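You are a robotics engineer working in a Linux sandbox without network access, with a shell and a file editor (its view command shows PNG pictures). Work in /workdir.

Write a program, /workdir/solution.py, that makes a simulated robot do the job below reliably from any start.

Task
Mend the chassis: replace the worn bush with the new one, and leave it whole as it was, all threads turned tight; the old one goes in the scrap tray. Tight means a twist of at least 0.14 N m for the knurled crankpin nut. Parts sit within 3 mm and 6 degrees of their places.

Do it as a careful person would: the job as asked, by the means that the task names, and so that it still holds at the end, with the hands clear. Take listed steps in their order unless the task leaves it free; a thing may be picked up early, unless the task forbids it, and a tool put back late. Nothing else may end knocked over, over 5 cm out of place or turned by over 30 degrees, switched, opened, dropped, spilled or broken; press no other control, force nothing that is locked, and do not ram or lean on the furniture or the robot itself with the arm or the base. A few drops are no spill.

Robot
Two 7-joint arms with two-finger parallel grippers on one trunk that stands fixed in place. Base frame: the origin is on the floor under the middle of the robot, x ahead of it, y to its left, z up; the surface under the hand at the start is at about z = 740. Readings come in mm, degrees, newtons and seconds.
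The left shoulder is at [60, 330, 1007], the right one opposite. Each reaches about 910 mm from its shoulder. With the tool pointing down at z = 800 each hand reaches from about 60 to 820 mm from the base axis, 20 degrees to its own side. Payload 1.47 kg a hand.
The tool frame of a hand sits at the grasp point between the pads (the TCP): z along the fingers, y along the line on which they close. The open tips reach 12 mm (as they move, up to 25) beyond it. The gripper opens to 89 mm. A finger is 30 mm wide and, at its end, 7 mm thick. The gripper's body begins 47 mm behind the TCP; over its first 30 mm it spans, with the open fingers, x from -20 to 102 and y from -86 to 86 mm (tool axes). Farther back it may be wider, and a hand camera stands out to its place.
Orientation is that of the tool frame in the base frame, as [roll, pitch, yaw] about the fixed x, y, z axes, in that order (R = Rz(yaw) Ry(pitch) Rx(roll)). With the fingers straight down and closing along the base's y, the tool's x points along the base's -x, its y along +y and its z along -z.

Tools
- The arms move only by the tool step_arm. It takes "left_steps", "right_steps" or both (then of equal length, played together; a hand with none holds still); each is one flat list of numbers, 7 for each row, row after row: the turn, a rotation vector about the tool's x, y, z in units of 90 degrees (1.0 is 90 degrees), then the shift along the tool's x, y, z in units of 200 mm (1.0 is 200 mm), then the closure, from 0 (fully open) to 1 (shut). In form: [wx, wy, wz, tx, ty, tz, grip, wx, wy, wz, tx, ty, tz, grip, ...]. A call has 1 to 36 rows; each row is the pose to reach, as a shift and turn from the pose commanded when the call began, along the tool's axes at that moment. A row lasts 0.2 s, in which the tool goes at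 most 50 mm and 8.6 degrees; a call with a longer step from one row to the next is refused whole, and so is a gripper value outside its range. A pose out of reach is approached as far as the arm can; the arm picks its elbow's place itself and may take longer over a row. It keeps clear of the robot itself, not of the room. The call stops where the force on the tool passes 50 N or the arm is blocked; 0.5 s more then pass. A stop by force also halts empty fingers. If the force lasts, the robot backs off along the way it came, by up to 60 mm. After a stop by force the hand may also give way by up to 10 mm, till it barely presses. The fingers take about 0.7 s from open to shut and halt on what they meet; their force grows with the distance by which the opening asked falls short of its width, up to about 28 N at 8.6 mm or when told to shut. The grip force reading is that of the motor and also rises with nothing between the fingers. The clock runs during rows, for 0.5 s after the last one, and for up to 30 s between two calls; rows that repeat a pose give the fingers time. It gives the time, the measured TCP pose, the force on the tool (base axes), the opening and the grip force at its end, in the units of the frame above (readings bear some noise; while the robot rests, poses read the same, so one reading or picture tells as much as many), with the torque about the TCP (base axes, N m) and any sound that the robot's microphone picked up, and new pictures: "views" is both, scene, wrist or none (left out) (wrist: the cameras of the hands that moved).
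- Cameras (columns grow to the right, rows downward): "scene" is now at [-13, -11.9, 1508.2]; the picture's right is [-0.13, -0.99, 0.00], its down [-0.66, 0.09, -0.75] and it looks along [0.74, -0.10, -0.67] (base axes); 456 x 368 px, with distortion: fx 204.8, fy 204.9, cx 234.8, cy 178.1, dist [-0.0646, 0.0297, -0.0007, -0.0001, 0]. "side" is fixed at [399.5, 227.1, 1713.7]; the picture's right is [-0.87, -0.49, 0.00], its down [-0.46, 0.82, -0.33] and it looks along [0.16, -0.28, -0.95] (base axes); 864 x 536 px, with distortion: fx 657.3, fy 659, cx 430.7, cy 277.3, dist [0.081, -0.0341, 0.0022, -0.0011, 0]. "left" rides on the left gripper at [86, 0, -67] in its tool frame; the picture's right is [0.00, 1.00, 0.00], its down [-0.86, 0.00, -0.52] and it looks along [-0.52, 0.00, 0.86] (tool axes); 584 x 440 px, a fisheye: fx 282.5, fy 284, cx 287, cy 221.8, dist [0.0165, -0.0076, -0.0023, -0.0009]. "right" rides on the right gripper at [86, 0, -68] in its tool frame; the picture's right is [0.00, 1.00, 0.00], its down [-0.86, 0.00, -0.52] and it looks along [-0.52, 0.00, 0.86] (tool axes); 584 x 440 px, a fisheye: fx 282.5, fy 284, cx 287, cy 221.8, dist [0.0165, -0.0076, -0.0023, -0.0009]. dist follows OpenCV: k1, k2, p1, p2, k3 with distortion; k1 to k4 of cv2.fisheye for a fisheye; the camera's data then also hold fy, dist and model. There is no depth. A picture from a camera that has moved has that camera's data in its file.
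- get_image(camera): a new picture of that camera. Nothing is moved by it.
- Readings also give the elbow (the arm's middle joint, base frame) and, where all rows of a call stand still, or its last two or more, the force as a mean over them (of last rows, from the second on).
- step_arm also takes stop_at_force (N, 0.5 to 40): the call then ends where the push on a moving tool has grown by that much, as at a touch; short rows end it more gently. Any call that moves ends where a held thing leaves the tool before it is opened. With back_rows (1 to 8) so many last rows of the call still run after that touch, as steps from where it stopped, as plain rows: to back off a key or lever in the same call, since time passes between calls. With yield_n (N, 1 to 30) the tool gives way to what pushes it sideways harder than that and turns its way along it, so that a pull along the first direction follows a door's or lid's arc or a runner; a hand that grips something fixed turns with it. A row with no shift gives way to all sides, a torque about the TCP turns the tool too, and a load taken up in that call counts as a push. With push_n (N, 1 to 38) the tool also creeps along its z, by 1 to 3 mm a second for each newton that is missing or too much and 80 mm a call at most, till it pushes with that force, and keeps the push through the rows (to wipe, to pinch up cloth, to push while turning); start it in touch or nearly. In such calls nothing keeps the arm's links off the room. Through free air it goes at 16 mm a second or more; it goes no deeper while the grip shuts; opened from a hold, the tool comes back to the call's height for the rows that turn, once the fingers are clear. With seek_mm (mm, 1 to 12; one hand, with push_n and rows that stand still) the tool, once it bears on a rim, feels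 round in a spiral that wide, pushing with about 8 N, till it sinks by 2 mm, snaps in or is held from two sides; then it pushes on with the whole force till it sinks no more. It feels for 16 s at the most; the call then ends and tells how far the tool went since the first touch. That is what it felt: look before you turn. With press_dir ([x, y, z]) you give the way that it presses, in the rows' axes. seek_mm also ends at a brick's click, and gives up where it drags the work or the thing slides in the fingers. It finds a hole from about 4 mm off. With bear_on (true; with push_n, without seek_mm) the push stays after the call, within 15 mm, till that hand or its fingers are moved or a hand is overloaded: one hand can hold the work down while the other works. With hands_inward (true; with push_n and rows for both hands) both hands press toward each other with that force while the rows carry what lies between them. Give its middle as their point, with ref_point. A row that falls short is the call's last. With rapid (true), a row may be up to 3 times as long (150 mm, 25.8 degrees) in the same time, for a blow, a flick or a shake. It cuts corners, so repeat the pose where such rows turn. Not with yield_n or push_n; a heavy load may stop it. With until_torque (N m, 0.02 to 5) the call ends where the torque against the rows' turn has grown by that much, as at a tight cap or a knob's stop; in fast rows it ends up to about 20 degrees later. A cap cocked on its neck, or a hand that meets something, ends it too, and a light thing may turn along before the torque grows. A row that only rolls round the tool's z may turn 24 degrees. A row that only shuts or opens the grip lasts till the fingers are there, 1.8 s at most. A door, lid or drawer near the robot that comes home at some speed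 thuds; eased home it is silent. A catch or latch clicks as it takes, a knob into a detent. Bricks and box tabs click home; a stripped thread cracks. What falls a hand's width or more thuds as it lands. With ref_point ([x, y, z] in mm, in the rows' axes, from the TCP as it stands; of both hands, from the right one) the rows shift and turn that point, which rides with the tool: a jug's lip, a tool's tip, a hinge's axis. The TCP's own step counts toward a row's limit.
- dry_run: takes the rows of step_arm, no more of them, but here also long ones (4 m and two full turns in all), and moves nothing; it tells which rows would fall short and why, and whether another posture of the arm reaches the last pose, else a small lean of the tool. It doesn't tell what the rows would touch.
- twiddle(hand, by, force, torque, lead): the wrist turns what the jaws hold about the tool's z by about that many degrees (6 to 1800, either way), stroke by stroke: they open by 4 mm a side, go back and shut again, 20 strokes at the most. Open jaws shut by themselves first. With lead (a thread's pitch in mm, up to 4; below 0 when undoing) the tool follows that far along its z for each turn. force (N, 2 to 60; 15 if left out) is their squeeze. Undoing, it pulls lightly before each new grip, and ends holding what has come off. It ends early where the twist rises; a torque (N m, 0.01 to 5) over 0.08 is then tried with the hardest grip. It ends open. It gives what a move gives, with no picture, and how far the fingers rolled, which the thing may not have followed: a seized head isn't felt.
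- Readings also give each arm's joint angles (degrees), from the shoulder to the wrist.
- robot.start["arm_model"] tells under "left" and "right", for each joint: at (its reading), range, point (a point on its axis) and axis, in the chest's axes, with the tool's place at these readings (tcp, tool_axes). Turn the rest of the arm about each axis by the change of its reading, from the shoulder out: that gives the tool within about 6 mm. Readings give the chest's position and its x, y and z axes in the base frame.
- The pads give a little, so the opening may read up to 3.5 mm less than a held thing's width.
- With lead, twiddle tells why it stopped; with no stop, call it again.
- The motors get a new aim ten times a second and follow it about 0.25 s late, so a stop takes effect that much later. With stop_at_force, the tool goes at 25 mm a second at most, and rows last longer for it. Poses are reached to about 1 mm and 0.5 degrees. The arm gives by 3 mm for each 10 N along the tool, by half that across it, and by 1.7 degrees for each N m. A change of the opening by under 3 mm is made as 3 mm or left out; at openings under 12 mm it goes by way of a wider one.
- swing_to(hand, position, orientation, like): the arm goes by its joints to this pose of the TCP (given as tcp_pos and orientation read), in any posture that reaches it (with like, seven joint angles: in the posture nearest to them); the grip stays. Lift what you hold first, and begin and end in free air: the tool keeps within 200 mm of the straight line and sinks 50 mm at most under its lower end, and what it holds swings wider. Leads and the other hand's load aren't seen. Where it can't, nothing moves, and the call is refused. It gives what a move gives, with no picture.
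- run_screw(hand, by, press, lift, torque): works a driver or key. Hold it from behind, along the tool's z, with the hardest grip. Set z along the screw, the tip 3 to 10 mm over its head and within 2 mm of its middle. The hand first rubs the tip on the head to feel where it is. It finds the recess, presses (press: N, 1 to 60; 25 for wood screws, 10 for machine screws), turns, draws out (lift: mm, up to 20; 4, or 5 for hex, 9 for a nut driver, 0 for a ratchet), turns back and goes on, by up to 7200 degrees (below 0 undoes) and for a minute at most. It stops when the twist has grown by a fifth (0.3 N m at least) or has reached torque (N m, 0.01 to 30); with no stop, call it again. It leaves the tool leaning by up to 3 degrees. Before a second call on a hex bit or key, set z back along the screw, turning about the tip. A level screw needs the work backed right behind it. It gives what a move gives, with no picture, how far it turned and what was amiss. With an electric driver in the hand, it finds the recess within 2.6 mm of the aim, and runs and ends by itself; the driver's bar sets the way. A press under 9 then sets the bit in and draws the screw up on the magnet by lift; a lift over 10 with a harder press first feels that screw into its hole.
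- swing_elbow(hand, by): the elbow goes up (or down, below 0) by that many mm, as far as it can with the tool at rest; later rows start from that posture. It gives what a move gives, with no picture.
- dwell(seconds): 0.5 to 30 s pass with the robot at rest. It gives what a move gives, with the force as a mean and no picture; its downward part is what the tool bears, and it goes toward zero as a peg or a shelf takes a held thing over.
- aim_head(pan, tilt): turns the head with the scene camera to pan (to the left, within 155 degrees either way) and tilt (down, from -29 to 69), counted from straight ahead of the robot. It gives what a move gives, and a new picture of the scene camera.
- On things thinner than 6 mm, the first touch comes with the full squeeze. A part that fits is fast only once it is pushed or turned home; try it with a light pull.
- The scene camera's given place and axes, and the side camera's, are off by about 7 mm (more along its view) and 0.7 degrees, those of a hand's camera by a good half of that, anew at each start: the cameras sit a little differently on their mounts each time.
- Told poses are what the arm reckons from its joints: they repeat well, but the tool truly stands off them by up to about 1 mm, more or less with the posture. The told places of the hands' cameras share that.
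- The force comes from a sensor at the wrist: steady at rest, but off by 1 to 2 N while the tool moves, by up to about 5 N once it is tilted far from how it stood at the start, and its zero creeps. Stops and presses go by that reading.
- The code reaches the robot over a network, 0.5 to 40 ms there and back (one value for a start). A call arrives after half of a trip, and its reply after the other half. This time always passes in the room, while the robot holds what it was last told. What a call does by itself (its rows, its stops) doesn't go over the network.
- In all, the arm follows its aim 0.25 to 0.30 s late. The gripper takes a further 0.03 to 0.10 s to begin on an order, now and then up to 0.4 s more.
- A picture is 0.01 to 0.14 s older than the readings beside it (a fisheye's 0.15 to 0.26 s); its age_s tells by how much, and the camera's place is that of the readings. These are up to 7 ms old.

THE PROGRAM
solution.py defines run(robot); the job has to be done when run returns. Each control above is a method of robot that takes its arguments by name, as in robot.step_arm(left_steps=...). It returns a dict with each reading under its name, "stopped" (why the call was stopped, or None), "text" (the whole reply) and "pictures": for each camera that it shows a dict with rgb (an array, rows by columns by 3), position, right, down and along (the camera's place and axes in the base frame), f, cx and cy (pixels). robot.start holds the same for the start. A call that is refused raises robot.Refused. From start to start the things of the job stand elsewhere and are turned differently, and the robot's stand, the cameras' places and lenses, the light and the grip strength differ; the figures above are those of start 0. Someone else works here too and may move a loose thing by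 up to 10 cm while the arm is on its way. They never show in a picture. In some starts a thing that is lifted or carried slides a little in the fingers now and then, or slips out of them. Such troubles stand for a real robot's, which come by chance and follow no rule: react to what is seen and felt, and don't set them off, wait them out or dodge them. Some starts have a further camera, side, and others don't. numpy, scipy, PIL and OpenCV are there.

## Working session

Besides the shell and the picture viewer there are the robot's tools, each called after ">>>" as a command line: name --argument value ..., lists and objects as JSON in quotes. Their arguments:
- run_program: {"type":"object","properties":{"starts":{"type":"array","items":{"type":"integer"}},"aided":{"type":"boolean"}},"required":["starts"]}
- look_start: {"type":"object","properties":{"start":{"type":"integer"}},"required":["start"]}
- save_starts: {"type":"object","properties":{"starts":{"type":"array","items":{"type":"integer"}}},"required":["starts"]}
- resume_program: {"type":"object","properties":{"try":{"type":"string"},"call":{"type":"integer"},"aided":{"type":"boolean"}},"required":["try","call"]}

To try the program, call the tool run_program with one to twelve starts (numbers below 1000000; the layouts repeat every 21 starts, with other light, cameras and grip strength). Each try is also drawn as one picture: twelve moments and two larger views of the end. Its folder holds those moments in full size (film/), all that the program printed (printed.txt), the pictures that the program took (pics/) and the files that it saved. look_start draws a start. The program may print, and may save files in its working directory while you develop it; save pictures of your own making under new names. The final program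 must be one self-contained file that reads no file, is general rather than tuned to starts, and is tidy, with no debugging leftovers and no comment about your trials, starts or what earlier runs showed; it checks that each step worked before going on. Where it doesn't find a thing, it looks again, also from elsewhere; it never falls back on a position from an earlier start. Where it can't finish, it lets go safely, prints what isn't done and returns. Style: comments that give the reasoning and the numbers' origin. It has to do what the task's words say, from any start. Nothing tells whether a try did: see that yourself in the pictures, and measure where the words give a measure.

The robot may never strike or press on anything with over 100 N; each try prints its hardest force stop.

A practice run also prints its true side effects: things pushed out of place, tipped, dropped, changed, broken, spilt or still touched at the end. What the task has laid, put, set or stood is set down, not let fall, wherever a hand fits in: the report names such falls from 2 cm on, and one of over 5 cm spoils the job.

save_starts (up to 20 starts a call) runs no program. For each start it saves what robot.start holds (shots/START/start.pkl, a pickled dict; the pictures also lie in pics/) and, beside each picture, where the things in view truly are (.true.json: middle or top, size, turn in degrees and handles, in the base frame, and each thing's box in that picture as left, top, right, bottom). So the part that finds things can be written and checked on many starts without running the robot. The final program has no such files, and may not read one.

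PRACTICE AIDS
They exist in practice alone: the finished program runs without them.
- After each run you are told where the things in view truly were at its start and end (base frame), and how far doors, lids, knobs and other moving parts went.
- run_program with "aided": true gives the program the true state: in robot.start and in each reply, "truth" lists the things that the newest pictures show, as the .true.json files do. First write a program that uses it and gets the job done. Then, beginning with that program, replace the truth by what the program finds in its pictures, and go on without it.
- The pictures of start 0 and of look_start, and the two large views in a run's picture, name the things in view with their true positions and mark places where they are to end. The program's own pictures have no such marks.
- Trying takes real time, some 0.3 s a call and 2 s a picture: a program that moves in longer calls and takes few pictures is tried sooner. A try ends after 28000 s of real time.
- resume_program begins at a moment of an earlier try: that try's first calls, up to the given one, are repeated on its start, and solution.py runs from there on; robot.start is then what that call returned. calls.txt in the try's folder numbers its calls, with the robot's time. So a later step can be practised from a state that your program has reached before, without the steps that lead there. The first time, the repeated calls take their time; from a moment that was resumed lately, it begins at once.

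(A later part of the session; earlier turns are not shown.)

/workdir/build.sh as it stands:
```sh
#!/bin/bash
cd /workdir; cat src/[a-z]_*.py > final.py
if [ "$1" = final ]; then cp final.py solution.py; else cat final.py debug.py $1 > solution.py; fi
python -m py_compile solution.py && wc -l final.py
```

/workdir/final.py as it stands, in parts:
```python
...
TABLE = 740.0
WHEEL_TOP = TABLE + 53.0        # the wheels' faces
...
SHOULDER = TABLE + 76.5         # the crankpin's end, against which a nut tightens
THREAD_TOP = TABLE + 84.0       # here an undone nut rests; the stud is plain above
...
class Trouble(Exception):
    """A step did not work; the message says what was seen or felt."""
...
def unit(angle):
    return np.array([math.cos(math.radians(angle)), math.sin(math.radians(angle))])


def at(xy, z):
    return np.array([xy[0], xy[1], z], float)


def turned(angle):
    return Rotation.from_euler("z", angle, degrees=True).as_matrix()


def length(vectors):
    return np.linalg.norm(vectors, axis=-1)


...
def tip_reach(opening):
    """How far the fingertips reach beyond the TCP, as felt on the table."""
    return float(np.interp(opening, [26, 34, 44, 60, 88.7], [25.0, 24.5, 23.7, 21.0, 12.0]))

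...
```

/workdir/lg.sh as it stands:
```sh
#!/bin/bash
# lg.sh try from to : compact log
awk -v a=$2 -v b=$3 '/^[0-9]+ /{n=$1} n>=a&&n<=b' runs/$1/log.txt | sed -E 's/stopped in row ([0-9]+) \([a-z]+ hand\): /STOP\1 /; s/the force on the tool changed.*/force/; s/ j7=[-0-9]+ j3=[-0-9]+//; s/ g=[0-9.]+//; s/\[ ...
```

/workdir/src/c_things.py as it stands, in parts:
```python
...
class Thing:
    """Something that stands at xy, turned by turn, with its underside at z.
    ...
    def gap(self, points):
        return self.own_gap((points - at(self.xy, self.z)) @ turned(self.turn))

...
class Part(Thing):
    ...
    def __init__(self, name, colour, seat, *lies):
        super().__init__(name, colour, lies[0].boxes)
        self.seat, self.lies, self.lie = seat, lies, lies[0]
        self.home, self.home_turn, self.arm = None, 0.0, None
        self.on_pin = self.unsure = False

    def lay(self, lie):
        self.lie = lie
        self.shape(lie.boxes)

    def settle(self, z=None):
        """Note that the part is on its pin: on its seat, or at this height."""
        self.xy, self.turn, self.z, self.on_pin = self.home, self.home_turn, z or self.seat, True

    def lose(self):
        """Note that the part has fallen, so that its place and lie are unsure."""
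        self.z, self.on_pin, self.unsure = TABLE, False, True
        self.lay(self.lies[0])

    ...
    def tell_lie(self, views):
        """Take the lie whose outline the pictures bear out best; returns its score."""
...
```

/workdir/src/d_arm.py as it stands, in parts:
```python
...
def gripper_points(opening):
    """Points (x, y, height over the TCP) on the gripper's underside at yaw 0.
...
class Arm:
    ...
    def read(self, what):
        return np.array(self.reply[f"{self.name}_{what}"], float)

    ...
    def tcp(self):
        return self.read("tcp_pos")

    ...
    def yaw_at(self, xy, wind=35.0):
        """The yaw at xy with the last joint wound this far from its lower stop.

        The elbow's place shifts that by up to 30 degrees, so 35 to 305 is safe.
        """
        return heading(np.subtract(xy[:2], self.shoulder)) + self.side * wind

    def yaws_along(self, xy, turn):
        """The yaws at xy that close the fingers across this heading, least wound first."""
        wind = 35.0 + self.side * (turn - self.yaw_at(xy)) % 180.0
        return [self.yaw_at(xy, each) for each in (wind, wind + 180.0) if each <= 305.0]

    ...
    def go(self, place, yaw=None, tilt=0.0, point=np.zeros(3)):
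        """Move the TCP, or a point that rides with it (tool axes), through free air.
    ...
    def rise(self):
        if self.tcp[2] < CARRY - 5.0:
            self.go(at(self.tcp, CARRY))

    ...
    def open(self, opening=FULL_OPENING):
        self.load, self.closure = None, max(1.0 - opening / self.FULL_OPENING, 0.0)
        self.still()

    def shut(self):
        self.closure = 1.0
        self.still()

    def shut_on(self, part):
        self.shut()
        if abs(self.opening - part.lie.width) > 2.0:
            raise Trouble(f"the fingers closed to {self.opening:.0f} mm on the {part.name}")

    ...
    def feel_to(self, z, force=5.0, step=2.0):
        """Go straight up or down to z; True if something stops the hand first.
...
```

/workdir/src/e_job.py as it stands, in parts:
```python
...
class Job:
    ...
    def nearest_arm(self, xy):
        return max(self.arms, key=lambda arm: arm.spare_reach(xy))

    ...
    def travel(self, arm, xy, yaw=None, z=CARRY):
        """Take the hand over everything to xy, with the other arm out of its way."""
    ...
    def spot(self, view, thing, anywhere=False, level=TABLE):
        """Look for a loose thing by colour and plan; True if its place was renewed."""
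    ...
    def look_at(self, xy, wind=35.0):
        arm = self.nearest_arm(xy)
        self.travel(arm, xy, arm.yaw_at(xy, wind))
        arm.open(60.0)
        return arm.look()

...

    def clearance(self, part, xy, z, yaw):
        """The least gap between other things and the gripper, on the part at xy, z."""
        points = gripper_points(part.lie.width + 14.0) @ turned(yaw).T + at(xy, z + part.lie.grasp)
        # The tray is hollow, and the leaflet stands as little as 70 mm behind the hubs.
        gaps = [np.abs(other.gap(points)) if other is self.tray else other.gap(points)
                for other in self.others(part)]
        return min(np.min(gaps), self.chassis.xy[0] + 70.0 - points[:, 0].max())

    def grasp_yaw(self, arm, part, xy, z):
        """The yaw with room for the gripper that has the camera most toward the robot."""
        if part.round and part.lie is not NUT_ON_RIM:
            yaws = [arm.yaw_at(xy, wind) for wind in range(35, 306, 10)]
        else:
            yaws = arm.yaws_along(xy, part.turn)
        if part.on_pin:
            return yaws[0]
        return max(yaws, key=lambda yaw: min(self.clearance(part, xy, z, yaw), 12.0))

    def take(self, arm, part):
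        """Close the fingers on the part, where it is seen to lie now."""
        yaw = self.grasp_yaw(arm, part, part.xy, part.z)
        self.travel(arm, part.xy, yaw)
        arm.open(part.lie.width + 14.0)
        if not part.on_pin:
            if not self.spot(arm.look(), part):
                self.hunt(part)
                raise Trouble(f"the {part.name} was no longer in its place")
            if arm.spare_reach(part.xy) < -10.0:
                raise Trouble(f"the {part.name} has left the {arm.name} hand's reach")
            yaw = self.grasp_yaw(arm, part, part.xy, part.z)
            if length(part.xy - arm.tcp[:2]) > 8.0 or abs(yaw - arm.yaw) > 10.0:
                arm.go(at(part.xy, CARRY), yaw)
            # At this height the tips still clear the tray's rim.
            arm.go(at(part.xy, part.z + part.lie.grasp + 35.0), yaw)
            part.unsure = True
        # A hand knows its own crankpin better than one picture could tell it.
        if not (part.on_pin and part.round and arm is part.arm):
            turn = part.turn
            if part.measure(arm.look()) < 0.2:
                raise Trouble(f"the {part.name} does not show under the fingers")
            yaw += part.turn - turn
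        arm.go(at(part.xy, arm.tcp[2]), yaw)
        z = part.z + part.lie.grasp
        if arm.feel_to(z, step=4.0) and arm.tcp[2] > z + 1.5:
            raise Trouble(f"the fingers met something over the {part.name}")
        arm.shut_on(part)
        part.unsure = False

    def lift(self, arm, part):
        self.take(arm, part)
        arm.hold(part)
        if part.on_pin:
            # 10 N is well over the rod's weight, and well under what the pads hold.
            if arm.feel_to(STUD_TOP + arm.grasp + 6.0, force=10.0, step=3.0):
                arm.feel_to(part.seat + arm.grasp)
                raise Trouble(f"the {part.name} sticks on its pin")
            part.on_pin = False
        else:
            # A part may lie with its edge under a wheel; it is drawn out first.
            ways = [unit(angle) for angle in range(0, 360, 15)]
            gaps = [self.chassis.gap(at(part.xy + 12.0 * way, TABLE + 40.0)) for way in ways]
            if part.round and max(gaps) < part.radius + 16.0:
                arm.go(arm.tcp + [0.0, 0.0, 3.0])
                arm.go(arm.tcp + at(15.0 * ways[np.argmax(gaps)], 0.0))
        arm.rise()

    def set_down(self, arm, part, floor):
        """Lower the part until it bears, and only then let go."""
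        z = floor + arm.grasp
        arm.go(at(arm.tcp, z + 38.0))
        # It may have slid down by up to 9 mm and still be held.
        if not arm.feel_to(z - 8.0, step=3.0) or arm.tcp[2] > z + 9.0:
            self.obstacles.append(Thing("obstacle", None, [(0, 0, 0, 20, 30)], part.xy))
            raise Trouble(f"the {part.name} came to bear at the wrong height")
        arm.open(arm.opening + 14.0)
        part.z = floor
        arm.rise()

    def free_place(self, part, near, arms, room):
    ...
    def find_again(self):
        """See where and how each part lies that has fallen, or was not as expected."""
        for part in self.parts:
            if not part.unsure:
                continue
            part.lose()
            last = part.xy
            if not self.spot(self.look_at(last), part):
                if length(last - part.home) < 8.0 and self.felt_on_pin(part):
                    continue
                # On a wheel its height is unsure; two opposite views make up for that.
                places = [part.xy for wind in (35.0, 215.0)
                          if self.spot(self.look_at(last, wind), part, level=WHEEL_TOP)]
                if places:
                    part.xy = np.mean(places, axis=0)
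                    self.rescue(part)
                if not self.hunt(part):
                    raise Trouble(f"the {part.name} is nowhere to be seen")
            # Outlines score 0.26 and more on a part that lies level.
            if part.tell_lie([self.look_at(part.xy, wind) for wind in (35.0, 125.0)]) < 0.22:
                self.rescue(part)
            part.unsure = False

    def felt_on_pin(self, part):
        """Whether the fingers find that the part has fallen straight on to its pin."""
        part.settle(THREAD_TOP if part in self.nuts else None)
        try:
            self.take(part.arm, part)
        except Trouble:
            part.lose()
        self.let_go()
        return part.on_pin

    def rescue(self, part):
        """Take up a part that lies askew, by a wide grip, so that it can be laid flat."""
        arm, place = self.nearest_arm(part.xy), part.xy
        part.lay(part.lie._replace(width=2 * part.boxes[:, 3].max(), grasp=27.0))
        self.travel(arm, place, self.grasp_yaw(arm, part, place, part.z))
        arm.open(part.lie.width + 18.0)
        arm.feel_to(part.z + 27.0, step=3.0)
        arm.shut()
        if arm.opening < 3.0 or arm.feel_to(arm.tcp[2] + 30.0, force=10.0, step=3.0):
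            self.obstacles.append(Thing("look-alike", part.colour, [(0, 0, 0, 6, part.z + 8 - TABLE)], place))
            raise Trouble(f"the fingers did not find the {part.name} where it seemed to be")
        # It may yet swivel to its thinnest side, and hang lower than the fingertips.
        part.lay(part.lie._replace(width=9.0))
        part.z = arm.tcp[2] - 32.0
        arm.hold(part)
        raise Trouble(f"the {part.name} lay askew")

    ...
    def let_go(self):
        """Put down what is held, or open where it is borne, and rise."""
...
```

```bash
cd /workdir && ./lg.sh 021_start0 684 740 170 | grep -v "^ [|T]" | grep -v "^ fit" | head -70; grep -h "DROP\|RESULT" runs/021_*/printed.txt | cut -c1-150
```

```text
684 1296s l go<rise<lift p=[731.3 234.5 874.6] yaw=27 F=[-0.6 -0.2 0.2] Mz=-0.03 w=20.1 
685 1297s l go<travel<bring p=[657.2 79.8 874.5] yaw=12 F=[-0.8 -0.1 0. ] Mz=-0.04 w=20.1 
686 1298s l go<drop<test p=[657.7 80.4 874.3] yaw=12 F=[-0.7 0. -0.2] Mz=-0.04 w=20.1 
687 1299s l drop<test<run p=[584.6 133.7 874.5] yaw=12 F=[-0.6 0.4 0.6] Mz=-0.04 w=34.1 
!!! DROP new bush 10 moving [(array([-0.5, 1.3, 83. ]), 0)]
689 1300s l go<travel<look_at p=[585.1 132.8 874.9] yaw=14 F=[-0.4 0.1 0.4] Mz=-0.05 w=34.1 
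690 1301s l still<open<look_at p=[585.1 132.8 874.9] yaw=14 F=[-0.4 0. 0.7] Mz=-0.03 w=60.1 
691 1302s l still<look<look p=[585.1 132.8 874.9] yaw=14 F=[-0.7 0. 0.5] Mz=-0.03 w=60.1 
 match new bush share=0.00 [584.6 133.7] 0
692 1303s l go<travel<look_at p=[585.4 134.1 874.7] yaw=14 F=[-0.8 -0.1 0.6] Mz=-0.04 w=60.1 
693 1304s l still<open<look_at p=[585.3 134. 874.7] yaw=14 F=[-0.6 0. 0.4] Mz=-0.04 w=60.1 
694 1304s l still<look<look p=[585.3 134. 874.7] yaw=14 F=[-0.6 -0.2 0.5] Mz=-0.05 w=60.1 
 match new bush share=0.38 [692.1 -1.3] 0
695 1307s l roll<go<travel p=[584.9 134.2 874.2] yaw=195 F=[-0.7 0. 0.6] Mz=-0.04 w=60.1 
696 1308s l go<travel<look_at p=[584.4 133.8 876.3] yaw=194 F=[-0.9 -0.1 0.7] Mz=-0.03 w=60.1 
697 1308s l still<open<look_at p=[584.3 133.7 876.1] yaw=194 F=[-1. -0.1 0.5] Mz=-0.04 w=60.1 
698 1309s l still<look<look p=[584.3 133.7 876.1] yaw=194 F=[-0.7 0. 0.6] Mz=-0.03 w=60.1 
 match new bush share=0.28 [657.1 61.2] 0
699 1311s l roll<go<travel p=[584.2 133.5 875.1] yaw=14 F=[-0.2 -0.1 0.4] Mz=-0.04 w=60.1 
700 1313s l go<travel<lookouts p=[560.1 130. 1019.2] yaw=13 F=[-1. 0.1 0.1] Mz=-0.03 w=60.1 
701 1314s l still<open<lookouts p=[560.1 129.7 1020.3] yaw=13 F=[-0.8 -0.2 0.6] Mz=-0.03 w=88.7 
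702 1315s l still<look<look p=[560.1 129.7 1020.4] yaw=13 F=[-1.1 -0.3 0.4] Mz=-0.03 w=88.7 
 match new bush share=0.00 [585. 134.6] 0
703 1318s l travel<lookouts<<genexpr> p=[569.4 361.4 1020.1] yaw=39 F=[-0.6 0. 0.2] Mz=-0.04 w=88.7 
704 1320s r go<travel<lookouts p=[560.2 -130.2 1020.6] yaw=-13 F=[0.6 -0.6 0.6] Mz=-0.03 w=59.5 
705 1321s r still<open<lookouts p=[559.4 -128.9 1020.3] yaw=-13 F=[0.3 -1.2 0.3] Mz=-0.02 w=88.7 
706 1321s r still<look<look p=[559.4 -129. 1020.2] yaw=-13 F=[0.3 -1.3 0.3] Mz=-0.02 w=88.7 
 match new bush share=0.00 [585. 134.6] 0
707 1325s r travel<lookouts<<genexpr> p=[570.1 -359.2 1020.3] yaw=-38 F=[0.6 -1. 0.3] Mz=-0.02 w=88.7 
708 1327s l go<travel<lookouts p=[420. 299.5 999.5] yaw=30 F=[-0.7 -0.1 0.5] Mz=-0.04 w=88.7 
709 1328s l still<open<lookouts p=[420.2 299.7 999.3] yaw=30 F=[-0.4 -0.1 0.8] Mz=-0.04 w=88.7 
710 1328s l still<look<look p=[420.2 299.7 999.3] yaw=30 F=[-0.4 -0.1 0.9] Mz=-0.04 w=88.7 
 match new bush share=0.00 [585. 134.6] 0
711 1332s l travel<lookouts<<genexpr> p=[569.7 360.1 1019.7] yaw=38 F=[-0.8 -0.4 0.6] Mz=-0.04 w=88.7 
712 1334s r go<travel<lookouts p=[419.8 -300. 999.9] yaw=-30 F=[0.7 -1.2 -0.2] Mz=-0.02 w=88.7 
713 1334s r still<open<lookouts p=[420.3 -299.6 1000.2] yaw=-30 F=[0.6 -1. 0.1] Mz=-0.02 w=88.7 
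714 1335s r still<look<look p=[420.3 -299.6 1000.2] yaw=-30 F=[0.6 -1.1 0.2] Mz=-0.02 w=88.7 
 match new bush share=0.21 [772.5 17.1] 0
715 1340s r travel<lookouts<<genexpr> p=[569.5 -360.3 1019.9] yaw=-38 F=[0.5 -0.8 -0.1] Mz=-0.02 w=88.7 
716 1340s l go<travel<lookouts p=[579.9 289.8 1000.5] yaw=31 F=[-0.5 -0.1 0.5] Mz=-0.04 w=88.7 
717 1341s l still<open<lookouts p=[580. 289.6 1000.8] yaw=31 F=[-0.6 -0.1 0.6] Mz=-0.03 w=88.7 
718 1342s l still<look<look p=[580. 289.6 1000.8] yaw=31 F=[-0.7 -0.1 0.7] Mz=-0.04 w=88.7 
 match new bush share=0.00 [585. 134.6] 0
719 1345s l travel<lookouts<<genexpr> p=[570.4 359.9 1020.3] yaw=38 F=[-0.8 0.1 0.6] Mz=-0.03 w=88.7 
720 1346s r go<travel<lookouts p=[579.5 -289.3 1000. ] yaw=-31 F=[-0.1 -0.8 0.5] Mz=-0.01 w=88.7 
721 1348s r still<open<lookouts p=[580.2 -290.4 999.8] yaw=-31 F=[0.4 -1. -0.2] Mz=-0.02 w=88.7 
722 1348s r still<look<look p=[580.2 -290.2 999.9] yaw=-31 F=[0.3 -1. 0.1] Mz=-0.02 w=88.7 
 match new bush share=0.00 [585. 134.6] 0
723 1351s r travel<lookouts<<genexpr> p=[570.3 -359.8 1020. ] yaw=-38 F=[0.8 -1. 0.3] Mz=-0.03 w=88.7 
724 1354s l go<travel<lookouts p=[400.2 -1.1 998.5] yaw=-9 F=[-0.7 0.2 0.8] Mz=-0.03 w=88.7 
725 1355s l still<open<lookouts p=[400.4 -0.5 998.5] yaw=-9 F=[-0.6 0. 0.8] Mz=-0.04 w=88.7 
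726 1356s l still<look<look p=[400.4 -0.5 998.5] yaw=-9 F=[-0.6 0.2 1. ] Mz=-0.04 w=88.7 
 match new bush share=0.21 [775. -25.4] 0
727 1360s l travel<lookouts<<genexpr> p=[569.7 358.5 1020.1] yaw=38 F=[-0.3 -0.2 0.6] Mz=-0.04 w=88.7 
728 1362s r go<travel<lookouts p=[398.5 -0.7 999.1] yaw=9 F=[0.3 -0.9 0.1] Mz=-0.03 w=88.7 
729 1363s r still<open<lookouts p=[398.8 -1.1 999. ] yaw=9 F=[0.5 -0.9 0. ] Mz=-0.03 w=88.7 
730 1364s r still<look<look p=[398.8 -1.1 999. ] yaw=9 F=[0.5 -0.8 -0.1] Mz=-0.03 w=88.7 
 match new bush share=0.31 [777.5 -20.4] 0
!!! Trouble: the new bush is nowhere to be seen.
731 1367s r travel<look_at<find_again p=[569.3 -361.5 1020.3] yaw=-38 F=[-0.6 -0.8 0.2] Mz=-0.02 w=88.7 
732 1370s l go<travel<look_at p=[585.3 136.2 874.7] yaw=15 F=[-0.6 -0.1 0.7] Mz=-0.04 w=88.7 
733 1371s l still<open<look_at p=[585.4 136.4 874.7] yaw=15 F=[-0.7 0. 0.4] Mz=-0.05 w=60.1 
734 1372s l still<look<look p=[585.4 136.4 874.7] yaw=15 F=[-0.8 0. 0.7] Mz=-0.04 w=60.1 
 match new bush share=0.00 [584.6 133.7] 0
735 1373s l go<travel<look_at p=[584.2 133.6 874.7] yaw=14 F=[-0.8 -0.1 0.8] Mz=-0.03 w=60.1 
736 1374s l still<open<look_at p=[584.3 133.7 874.7] yaw=14 F=[-0.6 0.2 0.7] Mz=-0.03 w=60.1 
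737 1374s l still<look<look p=[584.3 133.7 874.7] yaw=14 F=[-0.6 0.1 0.7] Mz=-0.03 w=60.1 
 match new bush share=0.36 [694.6 1.2] 0
738 1377s l roll<go<travel p=[584.4 134.1 874.7] yaw=195 F=[-0.6 0. 0.9] Mz=-0.03 w=60.1 
739 1378s l go<travel<look_at p=[585.2 132.8 874.5] yaw=195 F=[-0.8 -0.1 0.9] Mz=-0.03 w=60.1 
[61] DROP left nut 30  [(array([-62.5,  33.3,   6. ]), 180), (array([   0.5, -199.7,   82. ]), 0)]
[165] RESULT left nut False
[193] DROP right nut 20  [(array([-62.9, 233.4,   6. ]), 180), (array([-25.9,  -5.6,  67. ]), 71)]
[383] RESULT right nut False
[395] DROP rod 30  [(array([-13.7, -27.6,  78. ]), 5)]
[610] RESULT rod False
[688] DROP new bush 10 moving [(array([-0.5,  1.3, 83. ]), 0)]
[902] RESULT new bush False
[66] DROP left nut 0  [(array([-0.6,  0.7, 90. ]), 0), (array([  -0.6, -199.3,   82. ]), 0)]
[95] RESULT left nut True
[121] DROP right nut 35  [(array([-120.1,  271. ,    6. ]), 0), (array([-34.1,  16. ,  68. ]), 90)]
[311] RESULT right nut False
[323] DROP rod 25 moving [(array([-40.3,  34.3,  38. ]), 164)]
[491] RESULT rod False
[511] DROP worn bush 35  [(array([-58.6,  39.7,  16. ]), 24)]
[629] RESULT worn bush False
[646] DROP new bush 25  [(array([-6.6, 27.7, 64. ]), 100)]
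[787] RESULT new bush True
[61] DROP left nut 35  [(array([-111.8,   -2.7,    6. ]), 180), (array([   0.2, -199.7,   82. ]), 0)]
[89] RESULT left nut True
[115] DROP right nut 25 moving []
[304] RESULT right nut False
[316] DROP rod 40  []
[348] RESULT rod True
[369] DROP worn bush 25 moving []
[474] RESULT worn bush False
[492] DROP new bush 0  []
[519] RESULT new bush True
[61] DROP left nut 30  [(array([-60.9,   4.1,   6. ]), 180), (array([   0.1, -199.9,   82. ]), 0)]
[135] RESULT left nut False
[163] DROP right nut 35 moving [(array([-60.8, 203.1,   6. ]), 180), (array([-64.8,  49.1,   6. ]), 180)]
[193] RESULT right nut True
[206] DROP rod 0  [(array([ 0.1, -1.4, 70. ]), 0)]
[234] RESULT rod True
[254] DROP worn bush 40 moving [(array([-94.9,  21.1,   7. ]), 180)]
[305] RESULT worn bush True
[323] DROP new bush 20  [(array([-35.9,  22.1,  11. ]), 144)]
[396] RESULT new bush False
[75] DROP left nut 30  [(array([-34.2,  36.4,  13. ]), 89), (array([  -0.2, -200.6,   82. ]), 0)]
[265] RESULT left nut False
[290] DROP right nut 40  [(array([-34.2, 236.8,  13. ]), 90), (array([-88.2,  12.8,   6. ]), 180)]
[318] RESULT right nut True
[330] DROP rod 35 moving []
[357] RESULT rod True
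[373] DROP worn bush 10  []
[410] RESULT worn bush False
[61] DROP left nut 0  [(array([ 0.2, -1.2, 90. ]), 0), (array([   0.2, -201.2,   82. ]), 0)]
[89] RESULT left nut True
[115] DROP right nut 0  [(array([-117.5,  270. ,    6. ]), 0), (array([ 0.5, -0. , 90. ]), 0)]
[141] RESULT right nut True
[154] DROP rod 40  [(array([-84.6,  29.4,   9. ]), 180)]
[258] RESULT rod False
[280] DROP worn bush 35  [(array([-93.8,  18.8,   7. ]), 180)]
[314] RESULT worn bush True
[61] DROP left nut 30 moving [(array([-94.7,  47.4,   6. ]), 0), (array([   0.3, -199.6,   82. ]), 0)]
[89] RESULT left nut True
[115] DROP right nut 0  [(array([-118.7,  280.2,    6. ]), 0), (array([ 0.3,  0.2, 90. ]), 0)]
[142] RESULT right nut True
[155] DROP rod 20  [(array([-97.7,  37.3,   5. ]), 0)]
[182] RESULT rod True
[202] DROP worn bush 0  [(array([ 0.3,  0.4, 68. ]), 0)]
[249] RESULT worn bush True
[264] DROP new bush 40  [(array([-17.7,  28.4,  65. ]), 10)]
[300] RESULT new bush False
[61] DROP left nut 35 moving [(array([-146.3,   71.5,    6. ]), 180), (array([  -0.3, -200.5,   82. ]), 0)]
[90] RESULT left nut True
[116] DROP right nut 40 moving [(array([-139.2,  209.2,    6. ]), 180), (array([-71.2, -48.8,   6. ]), 180)]
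[143] RESULT right nut True
[156] DROP rod 35  [(array([-79.2, -29.1,   5. ]), 180)]
[184] RESULT rod True
[205] DROP worn bush 35 moving []
[262] RESULT worn bush True
[277] DROP new bush 25 moving []
[307] RESULT new bush True
[61] DROP left nut 35  [(array([-116.2,  117.2,    6. ]), 0), (array([  -1.2, -199.8,   82. ]), 0)]
[89] RESULT left nut True
[115] DROP right nut 40  [(array([-129.1,  248.6,    6. ]), 0), (array([-97.1, -39.4,   6. ]), 0)]
[142] RESULT right nut True
[155] DROP rod 30  [(array([-98.6,  17.9,   5. ]), 180)]
[182] RESULT rod True
[202] DROP worn bush 10  [(array([-97.2,  -4.8,   7. ]), 0)]
[252] RESULT worn bush True
[269] DROP new bush 30  [(array([-152.2,   31.2,   14. ]), 21)]
[385] RESULT new bush True
```

```bash
cd /workdir && ./lg.sh 021_start6 255 300 170 | grep -v "^ [|T]" | grep -v "^ fit" | head -70; grep -h "50\.[0-9] N\|passed 50\|over 50" runs/021_start8/log.txt | head; grep -n "STOP\|stopped" runs/021_start8/log.txt | grep -v "changed by\|grown" | cut -c1-260 | head
```

```text
255 438s l go<take<lift p=[657.5 294.7 805.5] yaw=32 F=[0.6 -0.3 0.2] Mz=0.00 w=33.8 
256 439s l still<look<look p=[657.8 294.6 806. ] yaw=32 F=[0.5 -0.2 0.2] Mz=0.00 w=33.8 
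257 440s l go<take<lift p=[661.8 295.9 806.1] yaw=31 F=[0.8 -0.2 0.2] Mz=-0.01 w=33.8 
258 442s l feel_to<take<lift p=[661.5 295.8 770.9] yaw=31 F=[0.7 -0.3 0.3] Mz=0.00 w=33.8 
259 443s l still<shut<shut_on p=[661.5 295.8 771.1] yaw=31 F=[0.7 -0.2 0.4] Mz=-0.01 w=20.1 
260 445s l go<rise<lift p=[661.8 296. 874. ] yaw=31 F=[0.8 -0.6 -0.5] Mz=-0.01 w=20.1 
261 447s l go<travel<bring p=[608.7 129.2 875.7] yaw=15 F=[0.7 -0.2 -0.4] Mz=-0.01 w=20.1 
262 448s l go<drop<test p=[585.2 162.2 876.1] yaw=15 F=[0.6 -0.8 -0.4] Mz=0.00 w=20.1 
263 449s l still<open<drop p=[585.6 162.4 875.8] yaw=15 F=[0.9 -0.3 0.3] Mz=-0.01 w=33.8 
!!! DROP new bush 40 [(array([-17.7, 28.4, 65. ]), 10)]
265 450s l go<travel<look_at p=[585.6 162.1 875.9] yaw=17 F=[0.5 -0.1 0. ] Mz=-0.01 w=33.8 
266 451s l still<open<look_at p=[585.7 162.2 875.8] yaw=17 F=[0.7 -0.2 0.2] Mz=-0.01 w=60.0 
267 452s l still<look<look p=[585.7 162.2 875.8] yaw=17 F=[0.9 -0.3 -0.1] Mz=-0.01 w=60.0 
 match new bush share=-0.00 [585.6 162.4] 0
268 453s l go<travel<look_at p=[585.8 162. 874.5] yaw=17 F=[0.5 -0.1 0.1] Mz=-0.01 w=60.0 
269 454s l still<open<look_at p=[585.8 162.1 874.4] yaw=17 F=[1.2 -0.2 0.3] Mz=-0.01 w=60.0 
270 455s l still<look<look p=[585.8 162.1 874.5] yaw=17 F=[1. -0.3 0.4] Mz=0.00 w=60.0 
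 match new bush share=0.95 [593.1 154.9] 0
271 457s l roll<go<travel p=[585.2 161.6 874.5] yaw=197 F=[0.6 -0.4 0.4] Mz=-0.01 w=60.0 
272 458s l go<travel<look_at p=[586.2 162.7 875.6] yaw=197 F=[0.6 -0.3 0.4] Mz=-0.01 w=60.0 
273 458s l still<open<look_at p=[586. 162.8 875.4] yaw=197 F=[0.6 -0.4 0.3] Mz=0.00 w=60.0 
274 459s l still<look<look p=[586.1 162.7 875.5] yaw=197 F=[0.8 -0.6 0.3] Mz=-0.01 w=60.0 
 match new bush share=0.87 [593.1 157.4] 0
275 461s l go<travel<rescue p=[592.9 156.6 874.7] yaw=157 F=[0.8 -0.2 0.5] Mz=0.00 w=60.0 
276 462s l still<open<rescue p=[592.9 156.5 874.6] yaw=157 F=[0.7 -0.3 0.3] Mz=-0.01 w=63.1 
277 466s l feel_to<rescue<find_again p=[593.1 156. 819.8] yaw=157 F=[1. -0.2 0.3] Mz=0.00 w=63.1 
278 468s l still<shut<rescue p=[589.8 150.8 821.5] yaw=156 F=[-6.3 -4.1 5.3] Mz=-0.20 w=43.7 
279 471s l feel_to<rescue<find_again p=[592.6 155.7 849.8] yaw=157 F=[0.9 -0.3 -0.5] Mz=-0.01 w=43.7 
!!! Trouble: the new bush lay askew.
280 472s l go<rise<travel p=[592.7 155.9 874.4] yaw=157 F=[0.9 -0.4 -0.5] Mz=-0.01 w=43.7 
281 474s l roll<go<travel p=[593.1 155.8 875.1] yaw=17 F=[1.2 -0.4 -0.5] Mz=0.00 w=43.7 
282 476s l go<travel<put_aside p=[550.9 309.8 875.1] yaw=33 F=[0.8 -0.2 -0.5] Mz=0.00 w=43.7 
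283 478s l still<look<look p=[549.9 310.9 875.2] yaw=33 F=[0.7 -0.3 -0.4] Mz=0.00 w=43.7 
 match left nut share=0.92 [490.3 209.6] 0
284 479s l go<set_down<put_aside p=[550.8 310.9 810.8] yaw=33 F=[0.5 -0.4 0.5] Mz=-0.01 w=43.7 
285 483s l feel_to<set_down<put_aside p=[550.3 310.5 765.3] yaw=33 F=[0.4 -0.1 3.2] Mz=0.00 w=43.7 
!!! Trouble: the new bush came to bear at the wrong height.
286 484s l go<rise<travel p=[550.1 310. 873.4] yaw=33 F=[0.8 -0.4 -0.2] Mz=-0.01 w=43.7 
287 486s l go<travel<put_aside p=[389.9 191.1 874.4] yaw=12 F=[1.3 0.1 -0.5] Mz=0.00 w=43.7 
288 487s l still<look<look p=[390.4 190.4 874.7] yaw=12 F=[0.6 -0.4 -0.3] Mz=-0.01 w=43.7 
 match rod share=0.88 [430.5 6.6] 78
 match left nut share=0.00 [490.3 209.6] 0
 match right nut share=0.67 [490.6 -152.5] 0
289 490s l go<set_down<put_aside p=[390.6 190.1 810.4] yaw=12 F=[0.9 -0.1 0.2] Mz=0.00 w=43.7 
290 493s l feel_to<set_down<put_aside p=[391.2 190.4 764.7] yaw=12 F=[1.6 -0.1 1.8] Mz=0.00 w=43.7 
!!! Trouble: the new bush came to bear at the wrong height.
291 495s l go<rise<travel p=[390.1 190. 873.6] yaw=12 F=[0.8 -0.1 -0.3] Mz=-0.01 w=43.7 
292 497s l go<travel<put_aside p=[511.2 9.8 875.8] yaw=-0 F=[1.2 -0.5 0.1] Mz=-0.01 w=43.7 
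293 497s l still<look<look p=[510.6 10.5 875.6] yaw=-0 F=[0.7 -0.4 -0.3] Mz=0.00 w=43.7 
 match scrap tray share=0.64 [680.6 -368. ] 112
 match rod share=0.81 [430.5 9.1] 76
 match left nut share=0.93 [490.3 209.6] 0
 match right nut share=0.93 [490.6 -152.5] 0
294 501s l go<set_down<put_aside p=[510.7 9.6 809.7] yaw=-1 F=[0.6 -0.6 -0.1] Mz=0.00 w=43.7 
295 505s l feel_to<set_down<put_aside p=[510.6 10. 764.6] yaw=-1 F=[1.1 -0.2 1.2] Mz=0.00 w=43.7 
!!! Trouble: the new bush came to bear at the wrong height.
296 506s l go<rise<travel p=[509.9 10.4 873.4] yaw=-1 F=[0.6 -0.6 -0.6] Mz=0.00 w=43.7 
297 508s l go<travel<put_aside p=[428.6 289.6 876.3] yaw=29 F=[1.1 -0.9 0. ] Mz=0.01 w=43.7 
298 509s l still<look<look p=[429.1 289.2 876.3] yaw=29 F=[0.8 -0.6 -0.3] Mz=-0.01 w=43.7 
 match left nut share=0.93 [490.3 207.1] 0
299 510s l go<set_down<put_aside p=[429.2 288.8 810.3] yaw=29 F=[0.9 -0.5 -0.2] Mz=0.00 w=43.7 
300 514s l feel_to<set_down<put_aside p=[428.9 289. 764.5] yaw=29 F=[0.7 -0.5 0.8] Mz=-0.01 w=43.7 
!!! Trouble: the new bush came to bear at the wrong height.
!!! RESULT new bush False
360:220 392s l still<shut<rescue p=[585.6 145.  824.1] yaw=26 j7=-132 j3=8 F=[-0.5 -0.9  0.6] Mz=-0.01 w=20.1 g=28.2 stopped in row 1 (left hand): the force on the tool passed its limit at 50 N (the readings are from after the stop); the commanded pose is now 
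```

```bash
cd /workdir && rm -rf src_v2 && cp -r src src_v2 && python - <<'EOF'
import re
p='src/e_job.py'; s=open(p).read()
def rep(a,b):
    global s
    assert s.count(a)==1,(s.count(a),a)
    s=s.replace(a,b)
rep('''            # At this height the tips still clear the tray's rim.
            arm.go(at(part.xy, part.z + part.lie.grasp + 35.0), yaw)
            part.unsure = True
''','''            part.unsure = part.missed = True
            # At this height the tips still clear the tray's rim.
            if arm.feel_to(part.z + part.lie.grasp + 35.0, step=5.0):
                raise Trouble(f"the fingers met something beside the {part.name}")
''')
rep('''        arm.shut_on(part)
        part.unsure = False

    def lift''','''        arm.shut_on(part)
        part.unsure = part.missed = False

    def lift''')
rep('''        else:
            # A part may lie with its edge under a wheel; it is drawn out first.
            ways = [unit(angle) for angle in range(0, 360, 15)]
            gaps = [self.chassis.gap(at(part.xy + 12.0 * way, TABLE + 40.0)) for way in ways]
            if part.round and max(gaps) < part.radius + 16.0:
                arm.go(arm.tcp + [0.0, 0.0, 3.0])
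                arm.go(arm.tcp + at(15.0 * ways[np.argmax(gaps)], 0.0))
        arm.rise()
''','''        else:
            self.draw_out(arm, part)
        arm.rise()

    def draw_out(self, arm, part):
        """Move the gripped part away from a wheel, if its edge may lie under it."""
        ways = [unit(angle) for angle in range(0, 360, 15)]
        gaps = [self.chassis.gap(at(part.xy + 12.0 * way, TABLE + 40.0)) for way in ways]
        if part.round and part.z < WHEEL_TOP - 10.0 and max(gaps) < part.radius + 16.0:
            arm.go(arm.tcp + [0.0, 0.0, 3.0])
            arm.go(arm.tcp + at(15.0 * ways[np.argmax(gaps)], 0.0))
''')
rep('''        z = floor + arm.grasp
        arm.go(at(arm.tcp, z + 38.0))
        # It may have slid down by up to 9 mm and still be held.
        if not arm.feel_to(z - 8.0, step=3.0) or arm.tcp[2] > z + 9.0:
            self.obstacles.append(Thing("obstacle", None, [(0, 0, 0, 20, 30)], part.xy))
            raise Trouble(f"the {part.name} came to bear at the wrong height")
''','''        z = floor + arm.grasp
        if not arm.feel_to(z + 20.0, step=5.0):
            arm.feel_to(floor + 15.0, step=3.0)
        # It may have slid down by up to 9 mm and still be held.  If it bears higher
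        # in a second place as well, it hangs askew, and is looked at once it lies.
        if arm.tcp[2] > z + 9.0 and not part.unsure:
            part.unsure = True
            self.obstacles.append(Thing("obstacle", None, [(0, 0, 0, 20, 30)], part.xy))
            raise Trouble(f"the {part.name} came to bear too high")
''')
rep('''            part.lose()
            last = part.xy
            if not self.spot(self.look_at(last), part):
                if length(last - part.home) < 8.0 and self.felt_on_pin(part):
                    continue
''','''            last, missed, part.missed = part.xy, part.missed, False
            part.lose()
            if not self.spot(self.look_at(last), part):
                # The arm runs on for up to 60 mm after a slip.
                if length(last - part.home) < 70.0 and self.felt_on_pin(part):
                    continue
                part.xy = last
''')
rep('''            if part.tell_lie([self.look_at(part.xy, wind) for wind in (35.0, 125.0)]) < 0.22:
                self.rescue(part)
''','''            level = part.tell_lie([self.look_at(part.xy, wind) for wind in (35.0, 125.0)]) > 0.22
            if not level or (missed and length(part.xy - last) < 8.0):
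                self.rescue(part)
''')
rep('''        """Whether the fingers find that the part has fallen straight on to its pin."""
        part.settle(THREAD_TOP if part in self.nuts else None)
        try:
            self.take(part.arm, part)
        except Trouble:
            part.lose()
        self.let_go()
        return part.on_pin
''','''        """Whether the fingers find that the part has fallen straight on to its pin."""
        for z in [THREAD_TOP] if part in self.nuts else [part.seat, SHOULDER]:
            part.settle(z)
            try:
                self.take(part.arm, part)
            except Trouble:
                part.lose()
            self.let_go()
            if part.on_pin:
                break
        return part.on_pin
''')
rep('''        """Take up a part that lies askew, by a wide grip, so that it can be laid flat."""
        arm, place = self.nearest_arm(part.xy), part.xy
        part.lay(part.lie._replace(width=2 * part.boxes[:, 3].max(), grasp=27.0))
        self.travel(arm, place, self.grasp_yaw(arm, part, place, part.z))
        arm.open(part.lie.width + 18.0)
        arm.feel_to(part.z + 27.0, step=3.0)
        arm.shut()
        if arm.opening < 3.0 or arm.feel_to(arm.tcp[2] + 30.0, force=10.0, step=3.0):
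''','''        """Take up a part that lies askew or hemmed in, so that it can be laid in the open."""
        arm, place = self.nearest_arm(part.xy), part.xy
        part.lay(part.lie._replace(width=2 * part.boxes[:, 3].max(), grasp=27.0))
        # Any hold will do here: the wrist may near its stops, and the pads stand 8 mm aside.
        yaws = ([arm.yaw_at(place, wind) for wind in range(15, 346, 10)] if part.round
                else arm.yaws_along(place, part.turn))
        grips = [(place + aside * unit(yaw), yaw) for aside in (0.0, -8.0, 8.0) for yaw in yaws]
        self.travel(arm, *max(grips, key=lambda grip: min(self.clearance(part, *grip), 6.0)))
        arm.open(part.lie.width + 18.0)
        if arm.feel_to(part.z + 27.0, step=3.0):
            # The tips reach farther as they shut.
            arm.go(arm.tcp + [0.0, 0.0, tip_reach(0.0) - tip_reach(arm.opening) + 2.0])
        arm.shut()
        self.draw_out(arm, part)
        if arm.opening < 3.0 or arm.feel_to(arm.tcp[2] + 30.0, force=10.0, step=3.0):
''')
rep('''        raise Trouble(f"the {part.name} lay askew")''','''        raise Trouble(f"the {part.name} lay badly")''')
rep('''    def clearance(self, part, xy, z, yaw):
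        """The least gap between other things and the gripper, on the part at xy, z."""
        points = gripper_points(part.lie.width + 14.0) @ turned(yaw).T + at(xy, z + part.lie.grasp)
''','''    def clearance(self, part, xy, yaw, z=None):
        """The least gap between other things and the gripper, on the part at xy (and z)."""
        points = gripper_points(part.lie.width + 14.0) @ turned(yaw).T
        points += at(xy, (z or part.z) + part.lie.grasp)
''')
rep("min(self.clearance(part, xy, z, yaw), 12.0)","min(self.clearance(part, xy, yaw, z), 12.0)")
open(p,'w').write(s)
p='src/c_things.py'; s=open(p).read()
rep('''        self.on_pin = self.unsure = False
''','''        # unsure: its place or lie is in doubt.  missed: the fingers failed to take it.
        self.on_pin = self.unsure = self.missed = False
''')
open(p,'w').write(s)
EOF
./build.sh x4.py; grep -n "put_on_pin" -A22 src/e_job.py | sed -n 1,30p
```

```text
1312 final.py
315:    def put_on_pin(self, part, floor):
316-        """Carry the part to its home and slide it down to floor, where it is still held."""
317-        arm = self.fetch(part, part.home, [part.arm])
318-        if part.lie.flips:
319-            self.flip(arm, part)
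320-        # The rod goes back the same way round.
321-        yaw = arm.yaw_at(part.home) if part.round else min(
322-            arm.yaws_along(part.home, part.home_turn),
323-            key=lambda yaw: abs(wrap(yaw + arm.skew - part.home_turn)))
324-        self.travel(arm, part.home, yaw)
325-        offset = arm.gauge()
326-        arm.go(at(part.home - offset, STUD_TOP + arm.grasp + 9.0), yaw)
327-        for _ in range(3):
328-            arm.feel_to(floor + arm.grasp - 12.0, force=6.0)
329-            # A part that has slid once more stops the hand early, too.
330-            if part.z > floor + 2.5:
331-                arm.gauge()
332-            if part.z < floor + 2.5:
333-                return
334-            arm.still(8, push_n=8.0, seek_mm=4.0)
335-        part.unsure = True
336-        raise Trouble(f"the {part.name} does not slide on to its pin")
337-
--
494:            self.put_on_pin(nut, THREAD_TOP)
495-            # Both faces look alike, but upside down a nut slides over the thread.
496-            if nut.z < (SHOULDER + THREAD_TOP) / 2:
497-                nut.lay(NUT_OVER)
498-                self.flip(arm, nut)
499-        arm.open(NUT.width + 12.0)
```

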